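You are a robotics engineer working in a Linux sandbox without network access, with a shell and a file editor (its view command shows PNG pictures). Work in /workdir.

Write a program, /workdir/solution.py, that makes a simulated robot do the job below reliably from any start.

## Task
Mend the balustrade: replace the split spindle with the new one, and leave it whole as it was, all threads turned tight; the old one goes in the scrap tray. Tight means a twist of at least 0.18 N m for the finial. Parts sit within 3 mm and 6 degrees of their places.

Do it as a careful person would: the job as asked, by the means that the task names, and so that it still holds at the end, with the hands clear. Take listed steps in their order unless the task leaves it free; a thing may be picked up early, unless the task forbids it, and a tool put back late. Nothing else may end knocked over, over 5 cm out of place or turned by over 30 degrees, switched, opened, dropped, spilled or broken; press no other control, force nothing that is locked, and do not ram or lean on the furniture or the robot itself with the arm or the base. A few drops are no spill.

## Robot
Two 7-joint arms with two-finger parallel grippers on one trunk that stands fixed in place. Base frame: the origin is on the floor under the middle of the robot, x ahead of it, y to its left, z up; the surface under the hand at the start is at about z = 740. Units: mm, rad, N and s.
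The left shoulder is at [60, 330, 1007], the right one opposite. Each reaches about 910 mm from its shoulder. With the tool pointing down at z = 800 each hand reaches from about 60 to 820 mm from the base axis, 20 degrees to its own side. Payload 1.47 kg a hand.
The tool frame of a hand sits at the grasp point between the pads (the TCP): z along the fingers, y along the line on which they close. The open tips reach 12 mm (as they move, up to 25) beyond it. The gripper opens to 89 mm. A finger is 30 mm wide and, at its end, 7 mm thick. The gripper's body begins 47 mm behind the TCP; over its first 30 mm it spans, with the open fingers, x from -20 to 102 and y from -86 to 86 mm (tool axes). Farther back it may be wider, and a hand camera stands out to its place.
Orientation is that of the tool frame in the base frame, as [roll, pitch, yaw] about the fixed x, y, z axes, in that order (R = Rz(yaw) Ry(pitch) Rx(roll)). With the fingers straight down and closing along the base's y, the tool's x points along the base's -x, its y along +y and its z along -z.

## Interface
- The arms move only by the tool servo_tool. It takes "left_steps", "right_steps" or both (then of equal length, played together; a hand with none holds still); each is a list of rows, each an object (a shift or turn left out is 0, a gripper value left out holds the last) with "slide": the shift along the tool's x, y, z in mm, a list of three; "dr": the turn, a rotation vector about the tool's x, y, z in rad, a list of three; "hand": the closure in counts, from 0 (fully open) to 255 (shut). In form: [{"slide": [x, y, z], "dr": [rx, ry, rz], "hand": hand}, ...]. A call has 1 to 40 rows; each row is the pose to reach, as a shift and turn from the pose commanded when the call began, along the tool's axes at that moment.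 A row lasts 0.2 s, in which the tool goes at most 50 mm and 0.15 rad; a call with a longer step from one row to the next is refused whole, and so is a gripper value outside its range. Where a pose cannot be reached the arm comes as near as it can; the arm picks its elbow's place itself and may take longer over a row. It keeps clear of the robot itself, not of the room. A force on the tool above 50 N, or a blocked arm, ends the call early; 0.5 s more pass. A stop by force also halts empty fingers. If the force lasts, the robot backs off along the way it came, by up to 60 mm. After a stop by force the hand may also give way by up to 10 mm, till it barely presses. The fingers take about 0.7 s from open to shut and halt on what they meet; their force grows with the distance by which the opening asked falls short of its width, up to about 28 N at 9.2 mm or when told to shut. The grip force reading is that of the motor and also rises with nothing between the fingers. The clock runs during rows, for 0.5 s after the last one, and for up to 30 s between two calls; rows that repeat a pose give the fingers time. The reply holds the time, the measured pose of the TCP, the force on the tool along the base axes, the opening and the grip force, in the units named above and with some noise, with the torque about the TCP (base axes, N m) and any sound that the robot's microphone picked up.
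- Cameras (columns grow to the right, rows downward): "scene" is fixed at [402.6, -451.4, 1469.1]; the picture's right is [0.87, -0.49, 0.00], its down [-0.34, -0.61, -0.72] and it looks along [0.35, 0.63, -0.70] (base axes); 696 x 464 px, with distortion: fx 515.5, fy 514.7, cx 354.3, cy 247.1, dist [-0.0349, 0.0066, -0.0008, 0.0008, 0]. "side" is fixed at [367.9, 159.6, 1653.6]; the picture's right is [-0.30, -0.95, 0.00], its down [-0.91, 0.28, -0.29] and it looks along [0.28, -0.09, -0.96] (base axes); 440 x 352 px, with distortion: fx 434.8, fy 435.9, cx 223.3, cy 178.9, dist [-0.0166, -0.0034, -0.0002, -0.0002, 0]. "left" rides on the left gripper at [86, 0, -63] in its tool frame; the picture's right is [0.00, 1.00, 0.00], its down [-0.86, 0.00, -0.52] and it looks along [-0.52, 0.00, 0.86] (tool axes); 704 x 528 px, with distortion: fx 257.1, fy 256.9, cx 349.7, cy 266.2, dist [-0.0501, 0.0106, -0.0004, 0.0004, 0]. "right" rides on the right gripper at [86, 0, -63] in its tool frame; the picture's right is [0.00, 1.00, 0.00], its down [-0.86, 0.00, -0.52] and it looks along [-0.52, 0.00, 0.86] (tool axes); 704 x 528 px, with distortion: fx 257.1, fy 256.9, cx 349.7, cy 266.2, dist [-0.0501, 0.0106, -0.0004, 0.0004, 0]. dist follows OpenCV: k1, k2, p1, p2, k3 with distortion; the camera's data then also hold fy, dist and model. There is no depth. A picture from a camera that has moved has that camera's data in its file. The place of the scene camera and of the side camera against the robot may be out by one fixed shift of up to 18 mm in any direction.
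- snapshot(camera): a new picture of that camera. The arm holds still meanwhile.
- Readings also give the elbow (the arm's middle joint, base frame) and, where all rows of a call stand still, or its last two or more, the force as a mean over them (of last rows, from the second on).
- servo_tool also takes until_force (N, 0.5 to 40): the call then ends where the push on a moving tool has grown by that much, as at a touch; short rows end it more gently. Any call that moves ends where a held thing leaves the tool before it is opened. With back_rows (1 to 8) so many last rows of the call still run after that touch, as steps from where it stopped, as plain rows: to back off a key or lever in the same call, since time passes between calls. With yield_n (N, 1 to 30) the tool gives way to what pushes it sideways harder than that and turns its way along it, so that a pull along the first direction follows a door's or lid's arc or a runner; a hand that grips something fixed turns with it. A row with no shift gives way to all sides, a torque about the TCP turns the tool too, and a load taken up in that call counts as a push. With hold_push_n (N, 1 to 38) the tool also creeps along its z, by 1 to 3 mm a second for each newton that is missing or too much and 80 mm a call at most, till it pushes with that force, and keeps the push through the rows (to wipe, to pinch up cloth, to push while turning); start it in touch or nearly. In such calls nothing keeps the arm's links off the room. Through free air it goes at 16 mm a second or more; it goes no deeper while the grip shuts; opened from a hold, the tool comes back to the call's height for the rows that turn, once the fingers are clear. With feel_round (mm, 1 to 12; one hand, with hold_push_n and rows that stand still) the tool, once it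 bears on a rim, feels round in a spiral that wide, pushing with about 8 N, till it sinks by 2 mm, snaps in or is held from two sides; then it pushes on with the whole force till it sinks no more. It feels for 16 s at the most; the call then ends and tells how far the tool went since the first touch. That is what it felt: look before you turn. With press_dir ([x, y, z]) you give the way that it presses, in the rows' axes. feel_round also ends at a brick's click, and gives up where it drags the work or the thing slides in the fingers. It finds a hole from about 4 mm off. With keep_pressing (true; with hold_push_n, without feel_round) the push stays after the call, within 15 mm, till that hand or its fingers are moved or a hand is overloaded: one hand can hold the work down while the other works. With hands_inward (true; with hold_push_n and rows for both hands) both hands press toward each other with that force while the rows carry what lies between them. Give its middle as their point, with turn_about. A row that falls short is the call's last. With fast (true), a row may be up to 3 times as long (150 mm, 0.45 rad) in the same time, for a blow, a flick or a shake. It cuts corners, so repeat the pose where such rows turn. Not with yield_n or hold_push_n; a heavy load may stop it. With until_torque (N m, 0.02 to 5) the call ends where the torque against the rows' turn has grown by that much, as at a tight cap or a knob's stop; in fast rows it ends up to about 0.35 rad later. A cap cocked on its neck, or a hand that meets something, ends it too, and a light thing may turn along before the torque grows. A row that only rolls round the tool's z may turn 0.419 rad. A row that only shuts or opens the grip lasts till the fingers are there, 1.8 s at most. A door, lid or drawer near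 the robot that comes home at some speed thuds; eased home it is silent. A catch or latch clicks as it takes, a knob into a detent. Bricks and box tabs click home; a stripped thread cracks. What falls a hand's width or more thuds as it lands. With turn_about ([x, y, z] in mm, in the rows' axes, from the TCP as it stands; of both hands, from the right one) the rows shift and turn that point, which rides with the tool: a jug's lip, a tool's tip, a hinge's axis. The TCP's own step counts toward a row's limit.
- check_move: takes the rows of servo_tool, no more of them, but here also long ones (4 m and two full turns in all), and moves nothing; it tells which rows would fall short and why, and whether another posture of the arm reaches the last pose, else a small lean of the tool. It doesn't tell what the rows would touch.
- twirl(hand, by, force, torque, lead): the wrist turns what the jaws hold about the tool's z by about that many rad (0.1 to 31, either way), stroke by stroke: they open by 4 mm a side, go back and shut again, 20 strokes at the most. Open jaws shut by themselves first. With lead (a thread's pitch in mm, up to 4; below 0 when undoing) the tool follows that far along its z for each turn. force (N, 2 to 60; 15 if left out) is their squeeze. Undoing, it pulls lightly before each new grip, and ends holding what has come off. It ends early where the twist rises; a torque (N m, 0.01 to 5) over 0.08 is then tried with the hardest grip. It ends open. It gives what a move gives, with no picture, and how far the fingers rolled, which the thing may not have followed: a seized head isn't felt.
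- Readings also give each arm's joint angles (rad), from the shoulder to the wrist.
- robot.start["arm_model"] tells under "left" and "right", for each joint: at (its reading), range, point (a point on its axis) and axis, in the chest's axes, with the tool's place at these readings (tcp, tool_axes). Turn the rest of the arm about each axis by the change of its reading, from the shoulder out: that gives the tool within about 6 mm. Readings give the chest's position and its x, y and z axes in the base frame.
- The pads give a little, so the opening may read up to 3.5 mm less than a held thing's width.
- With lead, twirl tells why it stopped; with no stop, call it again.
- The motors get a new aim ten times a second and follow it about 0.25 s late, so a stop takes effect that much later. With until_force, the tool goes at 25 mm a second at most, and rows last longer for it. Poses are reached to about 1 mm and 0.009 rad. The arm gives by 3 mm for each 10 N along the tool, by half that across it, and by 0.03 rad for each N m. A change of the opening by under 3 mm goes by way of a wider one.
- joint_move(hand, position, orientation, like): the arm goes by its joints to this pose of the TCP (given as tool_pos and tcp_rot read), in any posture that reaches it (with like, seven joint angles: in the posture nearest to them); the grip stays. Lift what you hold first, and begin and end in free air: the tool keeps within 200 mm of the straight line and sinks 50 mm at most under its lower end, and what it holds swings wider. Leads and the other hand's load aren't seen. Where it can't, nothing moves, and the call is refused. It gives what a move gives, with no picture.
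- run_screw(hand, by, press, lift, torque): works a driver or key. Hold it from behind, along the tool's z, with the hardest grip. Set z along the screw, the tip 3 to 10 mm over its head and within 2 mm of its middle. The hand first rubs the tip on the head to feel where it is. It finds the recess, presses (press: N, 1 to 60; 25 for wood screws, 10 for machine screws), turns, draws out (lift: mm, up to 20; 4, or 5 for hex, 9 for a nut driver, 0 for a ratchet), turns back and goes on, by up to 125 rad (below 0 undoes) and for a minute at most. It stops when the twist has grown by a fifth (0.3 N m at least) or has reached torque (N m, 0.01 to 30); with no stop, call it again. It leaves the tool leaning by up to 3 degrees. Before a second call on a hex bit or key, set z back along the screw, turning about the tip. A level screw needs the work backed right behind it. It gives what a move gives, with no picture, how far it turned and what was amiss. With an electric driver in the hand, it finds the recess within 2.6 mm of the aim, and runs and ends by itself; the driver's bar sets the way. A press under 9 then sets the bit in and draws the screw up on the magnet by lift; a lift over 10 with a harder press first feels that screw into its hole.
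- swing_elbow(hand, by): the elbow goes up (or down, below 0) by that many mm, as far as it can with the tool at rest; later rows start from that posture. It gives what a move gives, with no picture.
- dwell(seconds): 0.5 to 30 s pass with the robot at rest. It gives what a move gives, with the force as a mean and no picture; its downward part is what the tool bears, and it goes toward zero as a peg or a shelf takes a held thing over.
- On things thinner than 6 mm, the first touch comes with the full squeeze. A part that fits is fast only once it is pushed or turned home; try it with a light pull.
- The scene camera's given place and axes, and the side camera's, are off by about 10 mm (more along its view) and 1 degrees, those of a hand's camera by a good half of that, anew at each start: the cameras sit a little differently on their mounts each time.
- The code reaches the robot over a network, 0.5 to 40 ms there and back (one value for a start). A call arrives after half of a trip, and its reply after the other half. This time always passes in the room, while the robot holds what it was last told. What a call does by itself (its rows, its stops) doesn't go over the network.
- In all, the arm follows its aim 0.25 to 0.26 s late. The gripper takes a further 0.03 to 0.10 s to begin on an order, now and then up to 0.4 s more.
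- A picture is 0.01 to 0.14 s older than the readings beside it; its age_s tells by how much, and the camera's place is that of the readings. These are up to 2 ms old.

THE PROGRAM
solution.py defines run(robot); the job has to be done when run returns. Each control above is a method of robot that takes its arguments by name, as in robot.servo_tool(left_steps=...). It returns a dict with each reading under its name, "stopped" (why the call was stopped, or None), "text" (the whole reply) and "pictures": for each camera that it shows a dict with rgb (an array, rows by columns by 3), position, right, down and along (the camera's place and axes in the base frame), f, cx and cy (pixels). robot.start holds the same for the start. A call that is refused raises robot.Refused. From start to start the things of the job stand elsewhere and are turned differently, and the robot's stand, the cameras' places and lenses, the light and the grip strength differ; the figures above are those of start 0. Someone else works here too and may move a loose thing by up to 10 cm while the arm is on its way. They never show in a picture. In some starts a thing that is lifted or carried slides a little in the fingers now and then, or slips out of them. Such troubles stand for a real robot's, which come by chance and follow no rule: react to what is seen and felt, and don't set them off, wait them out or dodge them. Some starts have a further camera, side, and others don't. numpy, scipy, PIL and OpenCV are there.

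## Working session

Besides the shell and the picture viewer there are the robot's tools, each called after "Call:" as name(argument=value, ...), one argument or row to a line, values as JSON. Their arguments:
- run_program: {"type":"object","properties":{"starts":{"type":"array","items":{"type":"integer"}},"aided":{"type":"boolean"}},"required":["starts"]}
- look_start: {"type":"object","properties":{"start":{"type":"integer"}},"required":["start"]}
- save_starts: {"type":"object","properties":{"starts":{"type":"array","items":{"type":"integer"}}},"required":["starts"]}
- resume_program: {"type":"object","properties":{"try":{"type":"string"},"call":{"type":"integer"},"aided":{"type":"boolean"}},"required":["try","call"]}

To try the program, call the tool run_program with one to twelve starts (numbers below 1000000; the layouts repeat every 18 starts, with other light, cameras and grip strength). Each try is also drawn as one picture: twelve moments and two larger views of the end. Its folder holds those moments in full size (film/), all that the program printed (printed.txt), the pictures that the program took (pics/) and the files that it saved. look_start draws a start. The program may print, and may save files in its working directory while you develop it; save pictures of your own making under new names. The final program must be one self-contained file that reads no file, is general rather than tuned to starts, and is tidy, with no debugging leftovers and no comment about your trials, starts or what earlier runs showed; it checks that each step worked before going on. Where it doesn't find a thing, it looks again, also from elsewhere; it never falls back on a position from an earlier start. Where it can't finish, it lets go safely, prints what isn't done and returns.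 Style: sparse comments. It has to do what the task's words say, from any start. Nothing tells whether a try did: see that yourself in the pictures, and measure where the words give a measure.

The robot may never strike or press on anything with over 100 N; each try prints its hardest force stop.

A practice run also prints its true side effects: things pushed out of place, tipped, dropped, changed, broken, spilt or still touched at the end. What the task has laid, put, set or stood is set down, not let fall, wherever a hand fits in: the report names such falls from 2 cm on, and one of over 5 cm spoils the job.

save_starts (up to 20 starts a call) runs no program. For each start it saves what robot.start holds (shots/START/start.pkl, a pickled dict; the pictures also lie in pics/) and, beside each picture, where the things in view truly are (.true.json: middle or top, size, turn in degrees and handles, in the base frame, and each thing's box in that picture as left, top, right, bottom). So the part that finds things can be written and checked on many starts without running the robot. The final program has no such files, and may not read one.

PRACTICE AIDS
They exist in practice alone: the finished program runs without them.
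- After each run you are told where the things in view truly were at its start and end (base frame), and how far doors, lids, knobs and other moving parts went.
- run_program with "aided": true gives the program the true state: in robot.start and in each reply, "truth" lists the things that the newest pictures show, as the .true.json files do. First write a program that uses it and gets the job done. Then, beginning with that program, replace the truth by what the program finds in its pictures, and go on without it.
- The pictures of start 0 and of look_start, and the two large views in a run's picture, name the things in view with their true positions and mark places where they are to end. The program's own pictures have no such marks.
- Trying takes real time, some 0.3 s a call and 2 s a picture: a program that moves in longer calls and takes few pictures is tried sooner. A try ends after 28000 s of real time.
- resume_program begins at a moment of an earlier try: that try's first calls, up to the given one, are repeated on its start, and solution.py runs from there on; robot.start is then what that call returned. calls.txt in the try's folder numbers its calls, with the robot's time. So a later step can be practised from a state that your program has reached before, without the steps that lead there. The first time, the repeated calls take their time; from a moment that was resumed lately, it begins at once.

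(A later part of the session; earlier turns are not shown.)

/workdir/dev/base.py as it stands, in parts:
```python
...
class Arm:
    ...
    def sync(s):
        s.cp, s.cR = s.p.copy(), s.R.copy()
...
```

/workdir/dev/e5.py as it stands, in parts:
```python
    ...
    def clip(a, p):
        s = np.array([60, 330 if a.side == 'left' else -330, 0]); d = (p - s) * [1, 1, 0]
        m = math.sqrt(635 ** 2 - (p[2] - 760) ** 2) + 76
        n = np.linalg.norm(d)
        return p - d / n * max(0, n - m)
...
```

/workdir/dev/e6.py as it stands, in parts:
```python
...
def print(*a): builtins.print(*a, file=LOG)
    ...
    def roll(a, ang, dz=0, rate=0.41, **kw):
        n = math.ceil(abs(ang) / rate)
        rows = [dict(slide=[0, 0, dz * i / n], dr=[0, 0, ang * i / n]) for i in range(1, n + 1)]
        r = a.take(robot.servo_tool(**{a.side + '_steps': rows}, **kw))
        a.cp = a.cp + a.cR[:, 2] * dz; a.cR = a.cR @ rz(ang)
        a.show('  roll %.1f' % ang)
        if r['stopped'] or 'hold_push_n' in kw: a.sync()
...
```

```bash
cd /workdir; F='s/ q \[[^]]*\]//; s/ dr \[[^]]*\]//; s/  */ /g; s/\[ /[/g; s/\[.[a-z].*//'; sed -n '/prefin2/,$p' runs/008_start2/log.txt | sed "$F" | cut -c1-260 | grep -v 'roll -3.1' | grep -v fine
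```

```text
SHOT 43 prefin2 t 309.1 finial [400. -200. 760.] inhand [2.35 -0.98 91.6 ] yaw -26.0 tilt 0 w 51.1
SHOT 44 gripfin2 t 316.1 finial [400. -200. 761.] inhand [0.16 -0.43 6.7 ] yaw -26.0 tilt 0 w 26.9
SHOT 45 lifted2 t 317.5 finial [397. -198. 907.] inhand [0.61 0.05 7.6 ] yaw -26.0 tilt 0 w 26.9
SHOT 46 overstud t 322.7 finial [609. -75. 893.] inhand [0.68 -0.25 6.7 ] yaw 65.0 tilt 0 w 26.9
 (resync) right t 324.9 p [610. -74.8 888.8] dp [0. 0.2 4.8] f [0. 0. -0.2] tq [0. 0. 0.01] w 26.3 gf 28.0 stopped in row 8 (right hand): the force on the tool changed by as much as was asked; the commanded pose now lies on the row's line, as far along as the 
SHOT 47 onstud t 324.9 finial [610. -75. 881.] inhand [-0.04 -0.17 7.8 ] yaw 66.0 tilt 0 w 26.3
 roll 3.1 right t 327.2 p [609.6 -74.8 888.3] dp [-0.4 0. -0.01] f [-1.4 -0.9 3.9] tq [-0.05 0.07 0.04] w 26.3 gf 27.9 None []
SHOT 48 turned t 327.2 finial [610. -75. 881.] inhand [0.39 0.2 7.3 ] yaw -112.0 tilt 0 w 26.3
 roll 3.1 right t 334.9 p [608.9 -74.6 885.4] dp [-1.1 0.4 -2.41] f [-8.5 -0.8 4.8] tq [0. 0.05 0. ] w 26.5 gf 27.6 None []
SHOT 49 turned t 334.9 finial [610. -75. 880.] inhand [1.17 0.34 5.39] yaw 71.0 tilt 0 w 26.5
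 roll 3.1 right t 342.4 p [608.1 -74.5 883.6] dp [-1.9 0.5 -1.31] f [-11.3 -2.1 3.5] tq [0.14 0.02 0.04] w 26.0 gf 27.9 None []
SHOT 50 turned t 342.4 finial [610. -75. 880.] inhand [1.94 0.37 3.59] yaw -106.0 tilt 0 w 26.0
 roll 3.1 right t 349.7 p [607. -74.3 882.2] dp [-3. 0.7 -0.91] f [-12.5 -3.3 4.2] tq [0.13 -0.04 0. ] w 25.8 gf 27.7 None []
 roll 3.1 right t 357.0 p [607.4 -74.5 880.5] dp [-2.6 0.5 -1.21] f [-7.5 -0.1 1.7] tq [0.07 0.09 0.07] w 26.4 gf 28.5 None []
 roll 3.1 right t 365.1 p [608.1 -74.7 880.1] dp [-1.9 0.3 0.09] f [-10.2 -0.7 6.6] tq [0.16 0.09 0.02] w 26.2 gf 27.8 None []
 roll 3.1 right t 372.9 p [607.9 -74.6 880.1] dp [-2.1 0.4 0.49] f [-11.6 -1.9 7.2] tq [0.14 0.07 -0.01] w 26.6 gf 27.6 None []
 roll 3.1 right t 381.4 p [607.8 -74.6 880.2] dp [-2.2 0.4 0.59] f [-8.9 1.4 5.8] tq [0.15 0.12 0. ] w 26.5 gf 27.5 None []
 roll 3.1 right t 389.4 p [606.2 -74.5 880.2] dp [-3.8 0.5 0.49] f [-13.9 -2.4 8.2] tq [0.15 0.02 0.04] w 26.7 gf 27.8 None []
 roll 3.1 right t 398.2 p [608.3 -74.8 880.1] dp [-1.7 0.2 0.39] f [-14.3 -0.6 9.8] tq [0.08 0.14 0.09] w 26.2 gf 27.9 None []
 roll 3.1 right t 406.5 p [607.8 -74.7 880.2] dp [-2.2 0.3 0.59] f [-7.6 -0.7 6.3] tq [0.16 0.12 0. ] w 26.6 gf 27.8 None []
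 roll 3.1 right t 419.8 p [608.7 -74.8 880.3] dp [-1.3 0.2 0.59] f [-9.4 0.1 7.1] tq [0.15 0.08 0. ] w 26.5 gf 27.8 None []
SHOT 51 turned t 419.8 finial [610. -75. 876.] inhand [1.32 0.12 4.3 ] yaw 94.0 tilt 0 w 26.5
 roll 3.1 right t 427.9 p [611.3 -76. 880. ] dp [1.3 -1. 0.19] f [0.2 1.3 0.9] tq [0.05 -0.01 0.12] w 26.0 gf 27.9 stopped in row 9 (right hand): the torque grew by the amount asked; the commanded pose is now the measured one 
SHOT 52 turned t 427.9 finial [610. -75. 875.] inhand [1.62 -0.27 5. ] yaw 55.0 tilt 0 w 26.0
tight right t 429.3 p [611.3 -75.9 880. ] dp [0. 0.1 0. ] f [1.4 0.5 -0.1] tq [0.2 -0.03 0.01] w 26.0 gf 27.9 None []
SHOT 53 done t 431.3 finial [610. -75. 875.] inhand [-0.83 0.52 50. ] yaw 55.0 tilt 0 w 50.8
SHOT 54 prefin2 t 434.7 finial [500. 291. 760.] inhand [1.63 -1.27 89.88] yaw -28.0 tilt 0 w 50.4
SHOT 55 gripfin2 t 438.2 finial [500. 289. 761.] inhand [1.48 -0.4 8. ] yaw -28.0 tilt 0 w 26.6
SHOT 56 lifted2 t 439.6 finial [500. 289. 908.] inhand [1.09 -0.36 8.5 ] yaw -28.0 tilt 0 w 26.6
SHOT 57 overstud t 447.0 finial [611. 255. 891.] inhand [0.83 0.14 8.7 ] yaw 64.0 tilt 0 w 26.6
 (resync) left t 448.9 p [610.5 255.1 894.7] dp [0.5 0.1 10.7] f [0.2 0.6 -0.2] tq [0.03 0. 0. ] w 26.6 gf 28.2 stopped in row 7 (left hand): the force on the tool changed by as much as was asked; the commanded pose now lies on the row's line, as far along as 
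SHOT 58 onstud t 448.9 finial [611. 255. 886.] inhand [0.52 0.19 8.7 ] yaw 64.0 tilt 0 w 26.6
 roll 3.1 left t 451.4 p [610.8 255.4 889.4] dp [0.3 0.3 -4.81] f [0.9 1.4 3.5] tq [-0.23 -0.1 0.02] w 26.6 gf 27.7 None []
SHOT 59 turned t 451.4 finial [610. 255. 881.] inhand [0.92 -0.23 8.39] yaw -114.0 tilt 0 w 26.6
 roll 3.1 left t 459.2 p [610.4 255.3 886.9] dp [0.4 0.3 -2.01] f [0.9 2.2 5.4] tq [0.05 0.04 0.05] w 26.0 gf 27.7 None []
SHOT 60 turned t 459.2 finial [610. 255. 881.] inhand [0.45 -0.22 5.9 ] yaw 68.0 tilt 0 w 26.0
 roll 3.1 left t 466.5 p [610.9 255.5 884. ] dp [0.9 0.5 -2.41] f [2.6 3.1 0.2] tq [0.18 -0.04 0.04] w 26.6 gf 27.7 None []
SHOT 61 turned t 466.5 finial [610. 255. 880.] inhand [0.98 -0.31 4. ] yaw -111.0 tilt 0 w 26.6
 roll 3.1 left t 473.9 p [610.5 255.6 881.9] dp [0.5 0.6 -1.61] f [2.4 3.4 0.3] tq [0.15 -0.03 0.02] w 26.6 gf 27.8 None []
 roll 3.1 left t 481.0 p [611.2 255.5 880.3] dp [1.2 0.5 -1.11] f [6.2 -0.3 0.6] tq [-0.09 -0.13 0.09] w 26.2 gf 27.8 None []
 roll 3.1 left t 488.6 p [610.6 255.4 880.2] dp [0.6 0.4 0.39] f [2. 1.5 5. ] tq [0.03 -0.15 0.07] w 26.5 gf 28.0 None []
 roll 3.1 left t 497.2 p [581.6 261.1 877.5] dp [1.43 0.2 2.59] f [-0.2 0. 0.6] tq [-0.01 -0.06 -0.01] w 0.2 gf 21.4 None 
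 (resync) left t 499.6 p [584.4 250.5 877.4] dp [-25.6 -4.5 -0.1] f [-1.1 0.2 4.8] tq [-0.07 0.01 0.05] w 38.2 gf 0.8 stopped in row 3 (left hand): the force on the tool passed its limit at 54 N (the readings are from after the stop); the commanded pose is now
 roll 3.1 left t 504.0 p [581.1 250.7 874.3] dp [-3.27 0.2 -2.61] f [-1.6 -2.4 1.6] tq [-0.04 -0.07 -0.05] w 0.1 gf 22.9 stopped in row 3 (left hand): the held thing left the tool; the commanded pose is now the measured one 
tight left t 505.4 p [580.8 252.1 873.7] dp [-0.3 1.4 -0.6] f [-2. -2.2 1. ] tq [0.04 0.02 -0.01] w 0.1 gf 23.4 None 
SHOT 62 done t 507.4 finial [610. 255. 878.] inhand [2.46 2. 46. ] yaw 127.0 tilt 0 w 50.2
```

```bash
cd /workdir
python3 - <<'E'
import re,glob
for s in (0,2,4,5,7,8,12,13):
    o=[]
    for l in open(f'runs/008_start{s}/log.txt'):
        m=re.match(r'SHOT \d+ (\S+) .* inhand \[(.*?)\] yaw \S+ tilt (\S+) w (\S+)',l)
        if m and 5<float(m[4])<30 and m[1] not in('overtray2','laid','newplaced','turned','gripfin','lifted','splitcarried','lifted2','raillifted','raillifted2','newlifted','splitlifted'):
            v=[float(x) for x in m[2].split()]; o.append(f'{m[1]}:{v[0]:.0f},{v[2]:.0f}/{m[3]}')
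    print(s,' '.join(o))
E
F='s/ q \[[^]]*\]//; s/ dr \[[^]]*\]//; s/  */ /g; s/\[ /[/g; s/\[.[a-z].*//'; for s in 2 4 7 8; do sed -n '/railover/,/railplaced/p' runs/008_start$s/log.txt | sed "$F" | cut -c1-150 | tail -n +2 | grep -v railover; done; grep -E '^(presplit|split |overtray|home)' runs/008_start{2,8}/log.txt | sed 's/dp.* q/q/'
```

```text
0 off:0,9/0 carried:0,8/0 down:0,8/0 off:-0,9/0 carried:-0,8/0 down:-0,8/0 griprail:-0,20/0
2 off:-0,9/0 carried:-1,9/0 down:-1,8/0 off:-1,9/0 carried:-1,9/0 down:-1,8/0 griprail:-0,19/0 railcarried:-0,19/0 gripsplit:-0,15/0 overtray:0,14/81 intray:-0,15/81 gripnew:-1,34/1 newcarried:-1,34/0 overhole:-1,34/0 inhole:-0,34/0 griprail2:-1,20/0 railover:-1,20/0 railover:-0,20/0 railon:-0,20/0 gripfin2:0,7/0 overstud:1,7/0 onstud:-0,8/0 gripfin2:1,8/0 overstud:1,9/0 onstud:1,9/0
4 off:-0,10/0 carried:-1,9/0 down:-0,9/0 off:1,9/0 carried:1,10/0 down:1,9/0 griprail:-0,20/0 railcarried:-1,20/0 gripsplit:2,14/0 overtray:2,14/81 intray:2,14/81 gripnew:-0,33/0 newcarried:0,33/0 overhole:-0,33/0 inhole:1,34/1 griprail2:-0,21/0 railover:-1,21/0 railover:-1,21/0 railon:-0,20/0 gripfin2:-0,9/0 overstud:-1,10/0 onstud:-1,10/0 gripfin2:0,8/0 overstud:-0,8/0 onstud:0,8/0
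5 off:-2,10/0
7 off:1,8/0 carried:1,7/0 down:1,7/0 off:-0,10/0 carried:0,10/0 down:0,9/0 griprail:-0,21/0 railcarried:-1,21/0 gripsplit:1,15/0 overtray:0,15/82 intray:1,14/82 gripnew:0,33/0 newcarried:1,33/0 overhole:0,34/0 inhole:-0,33/0 griprail2:0,21/0 railover:0,22/0 railover:0,22/0 railon:0,21/0 gripfin2:-0,9/0 overstud:-0,9/0 onstud:-1,10/0 gripfin2:0,8/0 overstud:-0,9/1 onstud:1,9/0
8 off:1,9/0 carried:0,9/0 down:0,9/0 off:-0,9/0 carried:-0,10/0 down:1,9/0 griprail:-0,19/0 railcarried:-0,20/0 gripsplit:1,15/0 overtray:1,15/81 intray:1,15/81 gripnew:1,33/0 newcarried:1,33/0 overhole:0,34/1 inhole:0,33/0 griprail2:-0,20/0 railover:-1,21/0 railover:-0,21/0 railon:-0,21/0
12 off:0,9/0 carried:0,8/0 down:0,8/0 off:-1,8/0 carried:-0,16/0 down:-1,15/0 griprail:-0,20/0 railcarried:0,21/0 gripsplit:1,15/0 overtray:1,15/82 intray:1,15/82 gripnew:0,32/0 newcarried:1,32/0 overhole:0,32/0 inhole:-0,32/0 griprail2:0,20/0
13 off:-0,9/0 carried:-0,10/1 down:-0,9/0 off:0,9/0 carried:-0,9/0 down:0,9/0 griprail:-0,20/0 railcarried:-0,20/0 gripsplit:1,14/1 overtray:1,14/81 intray:1,15/81 gripnew:-0,33/1 newcarried:1,33/0 overhole:0,33/0 inhole:0,33/1 griprail2:-0,19/0
 fine 4 [-0.5 0.3 0.3] [5. -3.59 -0.21]
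 (resync) left t 303.9 p [610. 88.8 868.9] dp [0. -0.6 4.9] f [0. -0.7 0.2] tq [-0.2 0.01 -0.08] w 27.8 gf 28.4 stopped in row 21 (left hand): the for
SHOT 41 railon t 303.9 top rail [610. 89. 849.] inhand [-0.2 0.07 19.9 ] yaw -90.0 tilt 0 w 27.8
SHOT 42 railplaced t 305.8 top rail [610. 89. 848.] inhand [0.5 -1.8 84.31] yaw -90.0 tilt 0 w 50.4
 fine 1 [0.4 0.2 0.7] [-2. -1.59 -0.2 ]
 (resync) left t 300.5 p [610.8 139.8 869.5] dp [0.8 0.6 5.5] f [0.1 0.1 0.2] tq [0.02 -0.02 0.07] w 28.2 gf 27.9 stopped in row 21 (left hand): the f
SHOT 41 railon t 300.5 top rail [611. 140. 849.] inhand [-0.24 -0.17 20.5 ] yaw -90.0 tilt 0 w 28.2
SHOT 42 railplaced t 302.4 top rail [611. 140. 848.] inhand [-0.26 -2.77 80.3 ] yaw -90.0 tilt 0 w 50.4
 fine 4 [-0.4 0.3 -0.3] [-0. -5.59 -1.2 ]
 (resync) left t 287.7 p [609.7 90.5 869.8] dp [-0.3 0.3 5.8] f [0.4 -0.6 1.5] tq [0.12 0.01 -0.03] w 27.9 gf 28.2 stopped in row 20 (left hand): the 
SHOT 41 railon t 287.7 top rail [610. 90. 849.] inhand [0.46 -0.23 20.8 ] yaw -90.0 tilt 0 w 27.9
SHOT 42 railplaced t 289.5 top rail [610. 90. 848.] inhand [-1.2 -0.33 81.01] yaw -90.0 tilt 0 w 50.3
 fine 1 [0.3 -0.3 1. ] [-2. -1.59 -3.2 ]
 (resync) left t 300.9 p [610.9 88.9 869.6] dp [0.9 -0.4 5.6] f [-0.3 0.7 0.7] tq [0. 0.03 0.04] w 28.1 gf 28.3 stopped in row 21 (left hand): the for
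SHOT 41 railon t 300.9 top rail [611. 89. 849.] inhand [-0.14 -0.11 20.6 ] yaw -90.0 tilt 0 w 28.1
SHOT 42 railplaced t 302.7 top rail [611. 89. 848.] inhand [0.33 -2.15 81.7 ] yaw -90.0 tilt 0 w 50.5
runs/008_start2/log.txt:home right t 1.4 p [ 419.9 -251.  1000.1] q [ 0.25 -0.36 -0.03  2.31 -0.01  1.2  -2.12] None []
runs/008_start2/log.txt:home left t 2.6 p [ 420.4  250.  1000.4] q [ 0.26 -0.36 -0.03  2.3  -0.01  1.2  -2.11] None []
runs/008_start2/log.txt:presplit right t 228.3 p [515.6  37.1 898. ] q [ 0.29  0.29  0.55  2.11 -1.44  0.67 -1.22] None []
runs/008_start2/log.txt:split right t 231.6 p [599.4  35.4 815.3] q [ 0.3   0.63  0.43  1.85 -1.68  0.64 -1.13] None []
runs/008_start2/log.txt:overtray right t 243.1 p [ 724.7 -171.1  925.5] q [-0.04  0.45  0.28  1.85 -0.36  0.24  0.27] None []
runs/008_start8/log.txt:home right t 1.5 p [ 419.7 -249.7 1000.1] q [ 0.26 -0.36 -0.04  2.31 -0.01  1.2  -2.11] None []
runs/008_start8/log.txt:home left t 2.8 p [419.9 250.1 999.6] q [ 0.25 -0.36 -0.03  2.31 -0.01  1.2  -2.11] None []
runs/008_start8/log.txt:presplit right t 227.3 p [515.1  35.7 897.6] q [ 0.28  0.29  0.55  2.12 -1.44  0.68 -1.21] None []
runs/008_start8/log.txt:split right t 232.5 p [599.7  34.6 816.5] q [ 0.3   0.63  0.43  1.85 -1.68  0.65 -1.14] None []
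runs/008_start8/log.txt:overtray right t 242.1 p [722.6 -31.6 927. ] q [-0.07  0.9   0.6   1.1   0.15  1.02 -1.32] None []
```

```bash
cd /workdir; cat > dev/data.py <<'E'
import pickle,cv2,numpy as np
def load(run):
    L=pickle.load(open(f'/workdir/runs/{run}/views.pkl','rb'))
    for l in L:
        if l['pic']['rgb'].ndim<3: l['pic']['rgb']=cv2.imdecode(l['pic']['rgb'],1)
    return L
def sheet(ims,cols,out='/workdir/v/a.png',sc=1,labels=None,gamma=0.7):
    o=[]
    for k,im in enumerate(ims):
        if im.ndim==2: im=cv2.cvtColor(np.clip(im*255,0,255).astype(np.uint8),cv2.COLOR_GRAY2RGB)
        else: im=(255*(im/255.)**gamma).astype(np.uint8)
        im=cv2.resize(im,None,fx=sc,fy=sc,interpolation=cv2.INTER_CUBIC if sc>1 else cv2.INTER_AREA)
        if labels: cv2.putText(im,str(labels[k]),(3,14),0,0.5,(255,255,0),1)
        o.append(im)
    h=max(i.shape[0] for i in o);w=max(i.shape[1] for i in o)
    M=np.zeros((-(-len(o)//cols)*h,cols*w,3),np.uint8)
    for k,i in enumerate(o): M[k//cols*h:k//cols*h+i.shape[0],k%cols*w:k%cols*w+i.shape[1]]=i
    cv2.imwrite(out,M[...,::-1])
E
cd dev; python3 -c "
from data import *
L=load('008_start2'); pick=lambda L,t:[l for l in L if l['tag']==t][-1]
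S=[pick(L,t) for t in ('railover','railparked','gripsplit','intray','overhole','overstud','prenew','parked')]+[pick(load('008_start5'),'lost')]
sheet([l['pic']['rgb'] for l in S],3,sc=0.85,labels=[l['tag'] for l in S])
"
```

```text
(no output)
```

View /workdir/v/a.png

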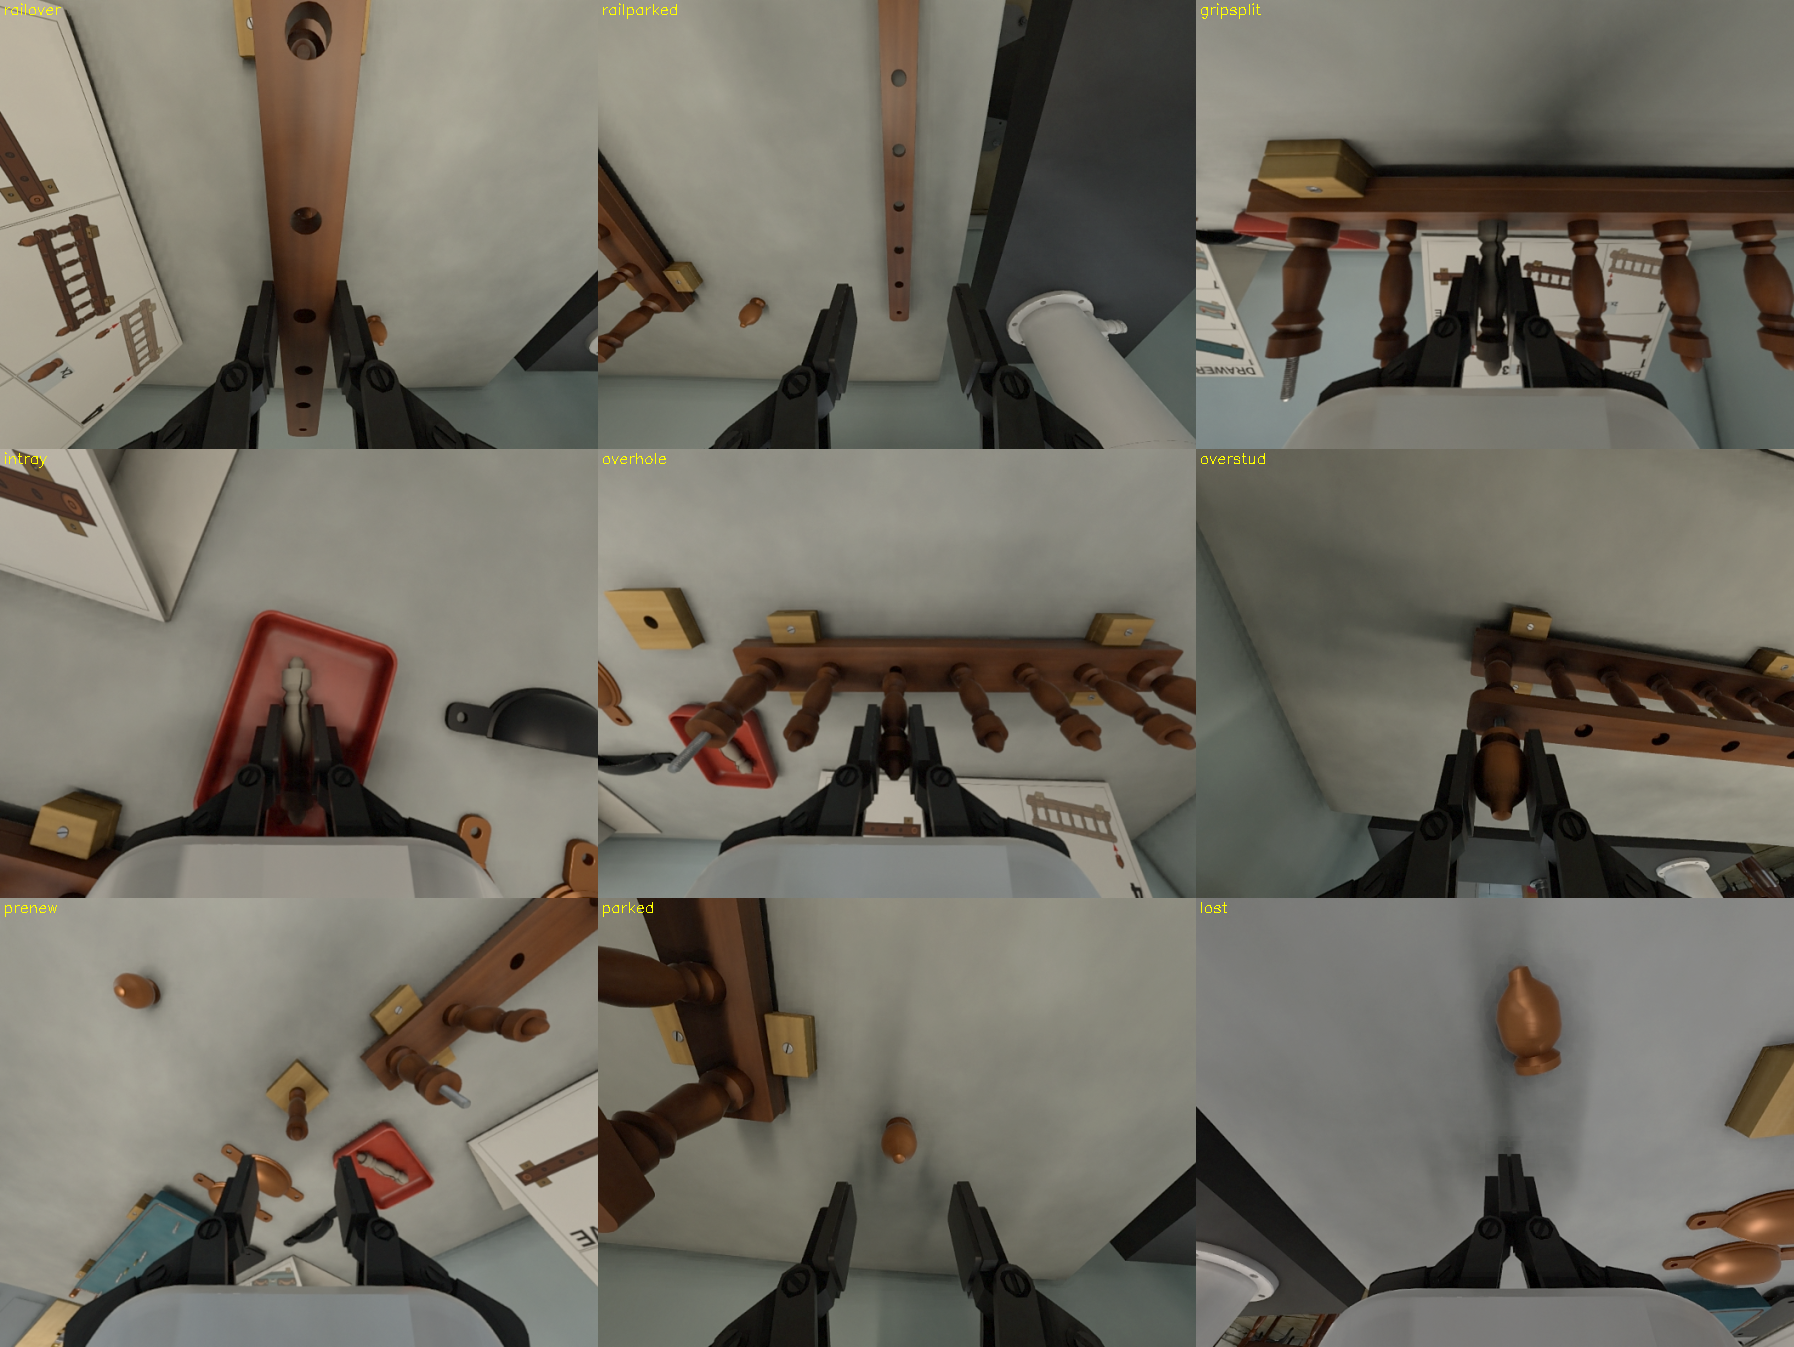

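```bash
cd /workdir/dev; cat > /tmp/c.py <<'E'
import sys; sys.path.insert(0,'/workdir/dev')
from data import *
ims=[];lab=[]
for run,tag in (('008_start2','presplit'),('008_start4','presplit'),('008_start7','prenew'),('008_start13','overhole')):
    l=[l for l in load(run) if l['tag']==tag][-1]
    im=cv2.GaussianBlur(l['pic']['rgb'].astype(np.float32),(0,0),0.8)
    mx,mn=im.max(2),im.min(2)
    g=(mx>50)&(mx-mn<0.25*mx); g[330:]=False
    wb=np.median(im[g],0); print(run,wb)
    n=im/wb
    c=n[...,0]-n[...,2]
    sat=c/(n[...,0]+0.08); hue=(n[...,1]-n[...,2])/np.maximum(c,0.02)
    h=cv2.applyColorMap(np.clip(hue*255,0,255).astype(np.uint8),cv2.COLORMAP_JET)[...,::-1]*(sat>0.2)[...,None]
    ims+=[l['pic']['rgb'],sat*1.3,h.astype(np.uint8)]
sheet(ims,3,sc=0.65,gamma=1)
E
python3 /tmp/c.py
```

```text
008_start2 [106.7932  106.91913  96.13088]
008_start4 [78.934456 85.92642  84.590805]
008_start7 [112.865005 112.48335  104.91016 ]
008_start13 [118.58486  118.986176 107.22144 ]
```

View /workdir/v/a.png

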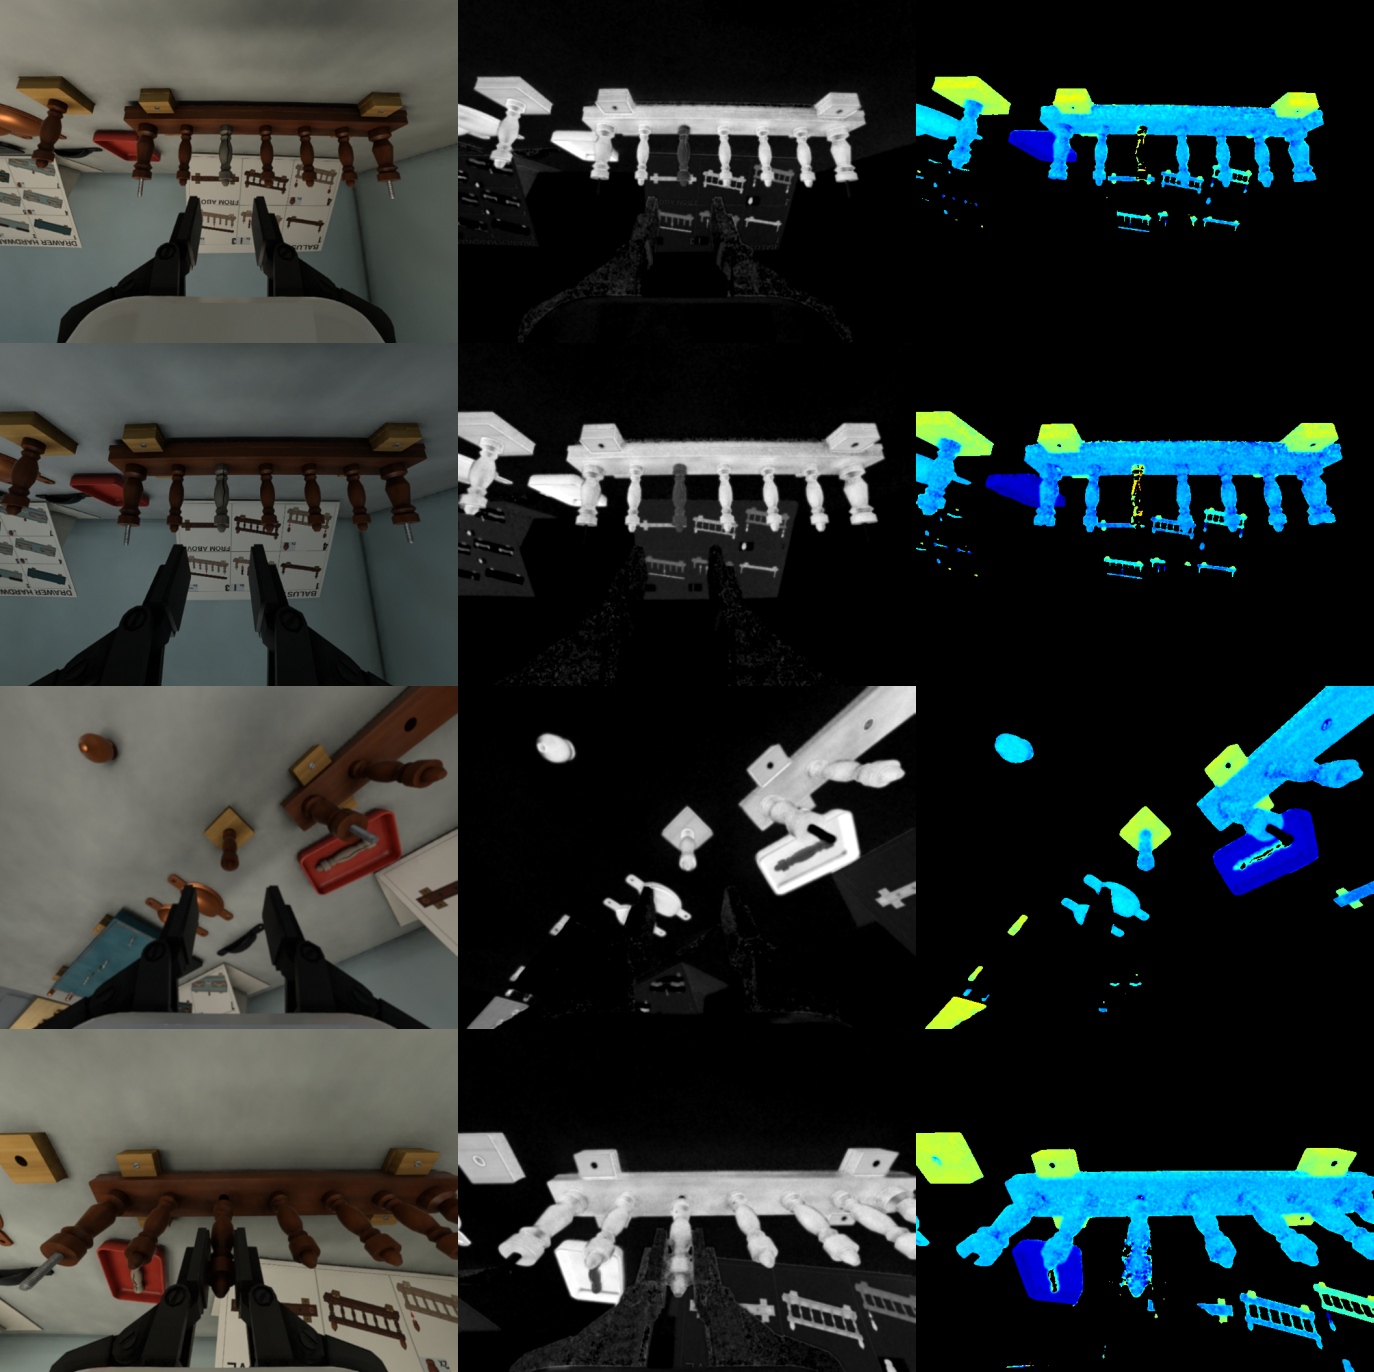

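```bash
mkdir -p /workdir/src; cd /workdir/src; cat > 00_head.py <<'E'
"""Mend the balustrade: finials and rail off, split spindle out, new one in, rail and finials back."""
import math

import cv2
import numpy as np
from scipy.ndimage import gaussian_filter1d, uniform_filter1d
from scipy.spatial.transform import Rotation

X, Y, Z = np.eye(3)
DOWN = np.diag([-1.0, 1.0, -1.0])


class Trouble(Exception):
    """A step failed, but may be tried again after a new look."""


class Lost(Trouble):
    """The fingers are empty where they should hold a part."""


class Stuck(Exception):
    """The job cannot go on."""


# ---------------------------------------------------------------- geometry

def norm(v):
    return float(np.linalg.norm(v))


def unit(v):
    return np.asarray(v, float) / max(norm(v), 1e-9)


def turn(vector):
    return cv2.Rodrigues(np.asarray(vector, float))[0]


def rotvec(matrix):
    return Rotation.from_matrix(matrix).as_rotvec()


def wrap(angle, period=2 * math.pi):
    return (angle + period / 2) % period - period / 2


def heading(v):
    return math.atan2(v[1], v[0])


def swing(a, b):
    """The shortest turn that takes direction a to b."""
    axis = np.cross(a, b)
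    return turn(unit(axis) * math.atan2(norm(axis), a @ b))


def tool_axes(yaw, lean=0.0):
    """Fingers down with the camera facing `yaw`; a positive lean lowers the camera."""
    return turn(Z * yaw) @ turn(-Y * lean) @ DOWN


def at_height(p, z):
    return np.array([p[0], p[1], z], float)


class Pose:
    def __init__(self, p=(0, 0, 0), R=None):
        self.p = np.array(p, float)
        self.R = np.eye(3) if R is None else np.array(R, float)

    def __call__(self, points):
        return np.asarray(points, float) @ self.R.T + self.p

    def __matmul__(self, other):
        return Pose(self(other.p), self.R @ other.R)

    @property
    def inv(self):
        return Pose(-self.R.T @ self.p, self.R.T)

    def shifted(self, d):
        return Pose(self.p + d, self.R)

    def nudged(self, d):
        """Shifted by d[:3] and turned by d[3:] about its own origin, along the parent's axes."""
        return Pose(self.p + d[:3], turn(d[3:]) @ self.R)

    def toward(self, other, share):
        return self.nudged(share * np.r_[other.p - self.p, rotvec(other.R @ self.R.T)])


E
cat > 10_shapes.py <<'E'
# ---------------------------------------------------------------- shapes of the parts (mm)

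def ring(radius, z, n=24):
    a = np.arange(n) * 2 * math.pi / n
    return np.c_[radius * np.cos(a), radius * np.sin(a), np.full(n, float(z))]


def lathe(profile):
    return [np.vstack([ring(r0, z0), ring(r1, z1)]) for (z0, r0), (z1, r1) in zip(profile, profile[1:])]


def slab(length, width, low, high, corner=0.0, cuts=1):
    """A box along x with rounded upright edges, cut into short convex pieces."""
    pieces = []
    ends = np.linspace(-length / 2 + corner, length / 2 - corner, cuts + 1)
    for pair in zip(ends, ends[1:]):
        pieces.append(np.vstack([ring(corner, z, 12 if corner else 1) + (x, side * (width / 2 - corner), 0)
                                 for x in pair for side in (-1, 1) for z in (low, high)]))
    return pieces


def moved(pieces, shift):
    return [piece + shift for piece in pieces]


class Shape:
    """Convex pieces whose outline is sought in the pictures, and hole rims as (x, z, radius)."""

    def __init__(self, pieces, colour="wood", holes=()):
        self.pieces, self.colour, self.holes = pieces, colour, holes


E
cat > 20_vision.py <<'E'
# ---------------------------------------------------------------- pictures

def ramp(x, low, high):
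    return np.clip((x - low) / (high - low), 0, 1)


def sample(image, uv):
    uv = np.asarray(uv, np.float32)
    return cv2.remap(image, uv[..., 0], uv[..., 1], cv2.INTER_LINEAR, borderMode=cv2.BORDER_REPLICATE)


def tip_reach(opening):
    """How far the finger tips stand beyond the TCP."""
    return math.sqrt(55.0 ** 2 - (opening / 2 - 8.9) ** 2) - 30.0


def hand_boxes(opening):
    """The gripper as (low corner, high corner) boxes in the tool frame; the first two are the pads."""
    tip, half = tip_reach(opening), opening / 2
    fingers = [((-15, half, tip - 38), (15, half + 8, tip)),
               ((-15, half + 2, tip - 60), (15, half + 21, tip - 22)),
               ((-18, max(half - 12, 2), -100), (18, max(half + 42, 56), tip - 48))]
    boxes = []
    for low, high in fingers:
        boxes += [(low, high), ((low[0], -high[1], low[2]), (high[0], -low[1], high[2]))]
    return boxes + [((-22, -46, -77), (30, 46, -47)), ((-40, -50, -150), (40, 50, -77)),
                    ((-68, -24, -150), (-30, 24, -85)), ((66, -18, -85), (104, 18, -45)),
                    ((30, -8, -125), (80, 8, -70)), ((-48, -48, -300), (48, 48, -150))]


class Camera:
    """A hand camera: where it really sits on the tool, and what grey looks like to it."""

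    def __init__(self, mount):
        self.given = self.mount = mount
        self.greys = []


class View:
    """One picture, with maps of how well each pixel matches each material."""

    def __init__(self, picture, camera, tool, opening):
        self.camera, self.tool, self.opening = camera, tool, opening
        self.focal = np.array([picture["f"], picture.get("fy", picture["f"])], float)
        self.centre = np.array([picture["cx"], picture["cy"]], float)
        self.dist = np.array(picture.get("dist", np.zeros(5)), float)
        rgb = np.asarray(picture["rgb"], np.float32)
        self.size = rgb.shape[:2]
        self.rgb = rgb / self.table_grey(cv2.GaussianBlur(rgb, (0, 0), 2.0))
        red, green, blue = cv2.split(cv2.GaussianBlur(self.rgb, (0, 0), 0.8))
        warmth = (red - blue) / (red + 0.08)
        hue = (green - blue) / np.maximum(red - blue, 0.02)
        strong = ramp(warmth, 0.2, 0.38)
        lit = ramp(green, 0.15, 0.3)
        self.maps = {
            "wood": strong * ramp(hue, 0.1, 0.18) * ramp(hue, 0.52, 0.44),
            "pine": strong * ramp(hue, 0.46, 0.54) * ramp(hue, 0.9, 0.8),
            "red": ramp(warmth, 0.15, 0.3) * ramp(hue, 0.18, 0.11),
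            "ashen": ramp(warmth, 0.05, 0.11) * ramp(warmth, 0.38, 0.28) * ramp(hue, 0.25, 0.4) * lit,
            "paper": ramp(warmth, 0.035, 0.065) * ramp(hue, 0.1, 0.2),
            "table": ramp(np.abs(warmth), 0.09, 0.05) * ramp(green, 0.3, 0.45)}
        self.hidden_for = None

    def table_grey(self, soft):
        gx, gy = np.meshgrid(np.arange(180, 900, 12), np.arange(-450, 450, 12))
        uv, seen = self.project(np.c_[gx.ravel(), gy.ravel(), np.full(gx.size, TABLE_ABOUT)])
        colours = sample(soft, uv[None, seen])[0] if seen.sum() > 50 else soft[::8, ::8].reshape(-1, 3)
        top = colours.max(1)
        plain = colours[(top > 0.5 * np.percentile(top, 80)) & (top - colours.min(1) < 0.3 * top)]
        return np.maximum(np.median(plain if len(plain) else colours, axis=0), 1).astype(np.float32)

    @property
    def pose(self):
        return self.tool @ self.camera.mount

    def pixels(self, local):
        xy = np.clip(local[..., :2] / np.maximum(local[..., 2:], 1.0), -4, 4)
        x, y = xy[..., 0], xy[..., 1]
        k1, k2, p1, p2, k3 = self.dist
        r2 = np.minimum(x * x + y * y, 5.0)
        gain = 1 + r2 * (k1 + r2 * (k2 + r2 * k3))
        bent = np.stack([x * gain + 2 * p1 * x * y + p2 * (r2 + 2 * x * x),
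                         y * gain + p1 * (r2 + 2 * y * y) + 2 * p2 * x * y], -1)
        return bent * self.focal + self.centre

    def within(self, uv, margin=0):
        return ((uv >= margin) & (uv <= np.array(self.size[::-1]) - 1 - margin)).all(-1)

    def project(self, points):
        local = self.pose.inv(points)
        uv = self.pixels(local)
        return uv, (local[..., 2] > 10) & self.within(uv)

    def outlines(self, pieces, pose):
        """For each piece, the corners that bound it in the picture, in order."""
        local = self.pose.inv @ pose
        for piece in pieces:
            q = local(piece)
            if q[:, 2].min() > 8:
                hull = cv2.convexHull((q[:, :2] / q[:, 2:]).astype(np.float32), returnPoints=False).ravel()
                yield piece[hull], self.pixels(q[hull])

    def paint(self, outlines):
        mask = np.zeros(self.size, np.uint8)
        for _, uv in outlines:
            cv2.fillConvexPoly(mask, np.round(uv * 16).astype(np.int32), 1, shift=4)
        return mask

    def silhouette(self, shape, pose, grow=0):
        mask = self.paint(self.outlines(shape.pieces, pose))
        return cv2.dilate(mask, np.ones((2 * grow + 1,) * 2, np.uint8))

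    @property
    def hidden(self):
        """The pixels that the camera's own gripper covers."""
        if self.hidden_for is not self.camera.mount:
            boxes = [np.array(np.meshgrid(*zip(*box))).reshape(3, -1).T for box in hand_boxes(self.opening)[:7]]
            boxes = [np.maximum(box, (-99, -99, -65)) for box in boxes]
            grow = 25 if self.camera.mount is self.camera.given else 2
            self.hidden_for, self.gripper = self.camera.mount, self.silhouette(Shape(boxes), self.tool, grow)
        return self.gripper

    def contour(self, shape, pose):
        """Points of the shape on its outline, with their pixels and outward normals."""
        outlines = list(self.outlines(shape.pieces, pose))
        if not outlines:
            return np.zeros((0, 3)), np.zeros((0, 2)), np.zeros((0, 2))
        a, ua = (np.vstack(part) for part in zip(*outlines))
        b, ub = (np.vstack([np.roll(v, -1, 0) for v in part]) for part in zip(*outlines))
        length = np.linalg.norm(ub - ua, axis=1) + 1e-9
        ends = np.cumsum(length)
        along = np.arange(0.7, ends[-1], 2.5)
        i = np.searchsorted(ends, along)
        points = b[i] + (a - b)[i] * ((ends[i] - along) / length[i])[:, None]
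        normal = ((ub - ua) / length[:, None])[i, ::-1] * (1, -1)
        uv, _ = self.project(pose(points))
        keep = self.within(uv, 4)
        points, uv, normal = points[keep], uv[keep], normal[keep]
        column, row = np.round(uv + 2 * normal).astype(int).T
        keep = self.paint(outlines)[row, column] == 0
        return points[keep], uv[keep], normal[keep]

    def rims(self, shape, pose):
        """The same for the rims of the holes that face the camera; normals point into the hole."""
        eye = pose.inv(self.pose.p)
        points = np.array([ring(r, z, 20) + x * X for x, z, r in shape.holes
                           if (eye[2] - z) * np.sign(z) > 0.3 * norm(eye - x * X)]).reshape(-1, 20, 3)
        uv, seen = self.project(pose(points))
        normal = (np.roll(uv, 1, 1) - np.roll(uv, -1, 1))[..., ::-1] * (1, -1)
        normal *= np.sign((normal * (np.roll(uv, 10, 1) - uv)).sum(-1, keepdims=True))
        normal /= np.linalg.norm(normal, axis=-1, keepdims=True) + 1e-9
        keep = seen & self.within(uv, 4)
        return points[keep], uv[keep], normal[keep]

    def edges(self, shape, pose, reach):
        """Match the outline to edges within `reach` pixels: points, pixels found, normals, weights."""
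        outer, inner = self.contour(shape, pose), self.rims(shape, pose)
        points, uv, normal = (np.vstack(pair) for pair in zip(outer, inner))
        column, row = np.round(uv - 2 * normal).astype(int).T
        keep = self.hidden[row, column] == 0
        is_rim = (np.arange(len(uv)) >= len(outer[0]))[keep]
        points, uv, normal = points[keep], uv[keep], normal[keep]
        if not len(uv):
            return points, uv, normal, np.zeros(0)
        s = np.arange(-reach - 4, reach + 4.1, 0.5)
        lines = uv[:, None] + s[:, None] * normal[:, None]
        rgb = sample(self.rgb, lines)
        slope = gaussian_filter1d(rgb, 1.3, axis=1, order=1)
        member = uniform_filter1d(sample(self.maps[shape.colour], lines), 5, axis=1)
        red = uniform_filter1d(rgb[..., 0], 5, axis=1)
        step = np.clip(np.roll(member, 4, 1) - np.roll(member, -4, 1), 0, 1)
        darker = ramp(np.roll(red, -4, 1) / (np.roll(red, 4, 1) + 0.02), 0.85, 0.55) * np.roll(member, 4, 1)
        step[is_rim] = np.maximum(step, darker)[is_rim]
        sharp = np.linalg.norm(slope, axis=2)
        score = step * np.sqrt(sharp) * np.exp(-0.5 * (s / reach) ** 2) * (np.abs(s) <= reach)
        k = np.arange(len(uv))
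        best = np.clip(score.argmax(1), 4, len(s) - 5)
        weight = ramp(step[k, best], 0.3, 0.6) * (score[k, best] > 0)
        best += sharp[k[:, None], best[:, None] + np.arange(-2, 3)].argmax(1) - 2
        before, peak, after = sharp[k, best - 1], sharp[k, best], sharp[k, best + 1]
        fine = np.clip(0.5 * (after - before) / np.maximum(2 * peak - before - after, 1e-6), -0.5, 0.5)
        return points, uv + (s[best] + 0.5 * fine)[:, None] * normal, normal, weight


def solve(misses, weight, prior, scale):
    """A few robust Gauss-Newton steps; `prior` is the offset from the first guess, in its sigmas."""
    x = np.zeros(len(prior))
    base = misses(x)
    jacobian = np.array([(misses(step) - base) / 1e-3 for step in 1e-3 * np.eye(len(x))]).T
    for _ in range(8):
        w = weight / (1 + ((base + jacobian @ x) / scale) ** 2) ** 2 / (2 * scale) ** 2
        x = -np.linalg.solve(jacobian.T * w @ jacobian + np.eye(len(x)), jacobian.T @ (w * base) + prior)
    return x


def fit(views, shape, pose, freedom, reaches=(12, 8, 5, 3, 2, 2), calibrate=False):
    """Fit a shape's pose to the pictures, and with `calibrate` the cameras' mounts too.

    Each row of `freedom` is a shift and turn by which the guess may well be out.
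    Returns the pose and the share of the outline that lies on an edge.
    """
    freedom = np.asarray(freedom, float)
    cameras = list({id(v.camera): v.camera for v in views}.values()) if calibrate else []
    slack = np.array([8, 8, 8, 0.015, 0.015, 0.015])
    n = len(freedom)
    total = np.zeros(n)
    share = 0.0
    for reach in reaches:
        found = [view.edges(shape, pose, reach) for view in views]
        weight = np.concatenate([f[3] for f in found])
        if weight.sum() < 8:
            return pose, 0.0

        def mounts(x):
            return {id(c): c.mount.nudged(d * slack) for c, d in zip(cameras, x[n:].reshape(-1, 6))}

        def misses(x):
            placed, mount = pose.nudged(x[:n] @ freedom), mounts(x)
            local = [(v.tool @ mount.get(id(v.camera), v.camera.mount)).inv @ placed for v in views]
            return np.concatenate([((v.pixels(t(points)) - uv) * normal).sum(1)
                                   for v, t, (points, uv, normal, _) in zip(views, local, found)])

        offsets = [np.r_[c.mount.p - c.given.p, rotvec(c.mount.R @ c.given.R.T)] / slack for c in cameras]
        x = solve(misses, weight, np.concatenate([total] + offsets), 0.6 * reach)
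        share = float(np.mean((weight > 0.3) & (np.abs(misses(x)) < 1.5)))
        for camera, mount in zip(cameras, mounts(x).values()):
            camera.mount = mount
        pose = pose.nudged(x[:n] @ freedom)
        total += x[:n]
    return pose, share


def free(shift=(0, 0, 0), turns=(0, 0, 0)):
    sigma = np.r_[shift, turns].astype(float)
    return np.diag(sigma)[sigma > 0]


E
cd ../dev; cat > lib.py <<'E'
import glob
for _f in sorted(glob.glob('/workdir/src/*.py')):
    exec(compile(open(_f).read(),_f,'exec'))
from data import *
np.set_printoptions(precision=2,suppress=True,linewidth=200)
def given(l):
    p=l['pic']; R=Rotation.from_matrix(np.c_[p['right'],p['down'],p['along']]).as_matrix()
    return Pose(l['p'],l['R']).inv@Pose(p['position'],R)
def mkviews(L):
    cams={}
    for l in L:
        if l['side'] not in cams: cams[l['side']]=Camera(given(l))
    def mk(l):
        return View(l['pic'],cams[l['side']],Pose(l['p'],l['R']),l['w'])
    return cams,mk
def draw(v,items,sc=1,reach=None):
    im=np.clip(v.rgb*130,0,255).astype(np.uint8)
    e=cv2.morphologyEx(v.hidden,cv2.MORPH_GRADIENT,np.ones((2,2),np.uint8)); im[e>0]=(0,0,255)
    im=cv2.resize(im,None,fx=sc,fy=sc,interpolation=cv2.INTER_CUBIC)
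    for sh,po in items:
        for uv in (v.contour(sh,po)[1],v.rims(sh,po)[1]):
            for u in (uv+0.5)*sc-0.5: cv2.circle(im,tuple(np.round(u).astype(int)),0 if sc<2 else 1,(0,255,0),-1)
    return im
E
cat > /tmp/c.py <<'E'
import sys; sys.path.insert(0,'/workdir/dev')
import lib; lib.TABLE_ABOUT=740.
from lib import *
L=load('008_start2')
for side in ('left','right'):
    G=[given(l) for l in L if l['side']==side]
    P=np.array([g.p for g in G]); W=np.array([rotvec(g.R@G[0].R.T) for g in G])*1000
    print(P.mean(0),P.std(0),W.std(0))
    print(P[:8].T)
E
python3 /tmp/c.py
```

```text
[ 86.55   0.46 -62.89] [0.42 0.37 0.3 ] [1.67 1.77 0.81]
[[ 86.78  86.9   85.42  86.62  86.51  86.61  86.72  86.43]
 [ -0.24  -0.14   0.37   0.78   0.83   0.78   0.75   0.58]
 [-62.6  -63.   -63.03 -63.03 -62.43 -63.2  -62.93 -62.53]]
[ 86.43  -0.12 -63.85] [0.49 0.5  0.18] [2.45 1.85 0.97]
[[ 85.39  85.69  86.69  86.48  86.21  86.54  86.5   86.24]
 [ -0.59  -0.66   0.35  -0.64  -0.38  -0.81  -0.33   0.58]
 [-63.56 -63.97 -63.76 -63.73 -63.57 -63.84 -64.24 -63.94]]
```

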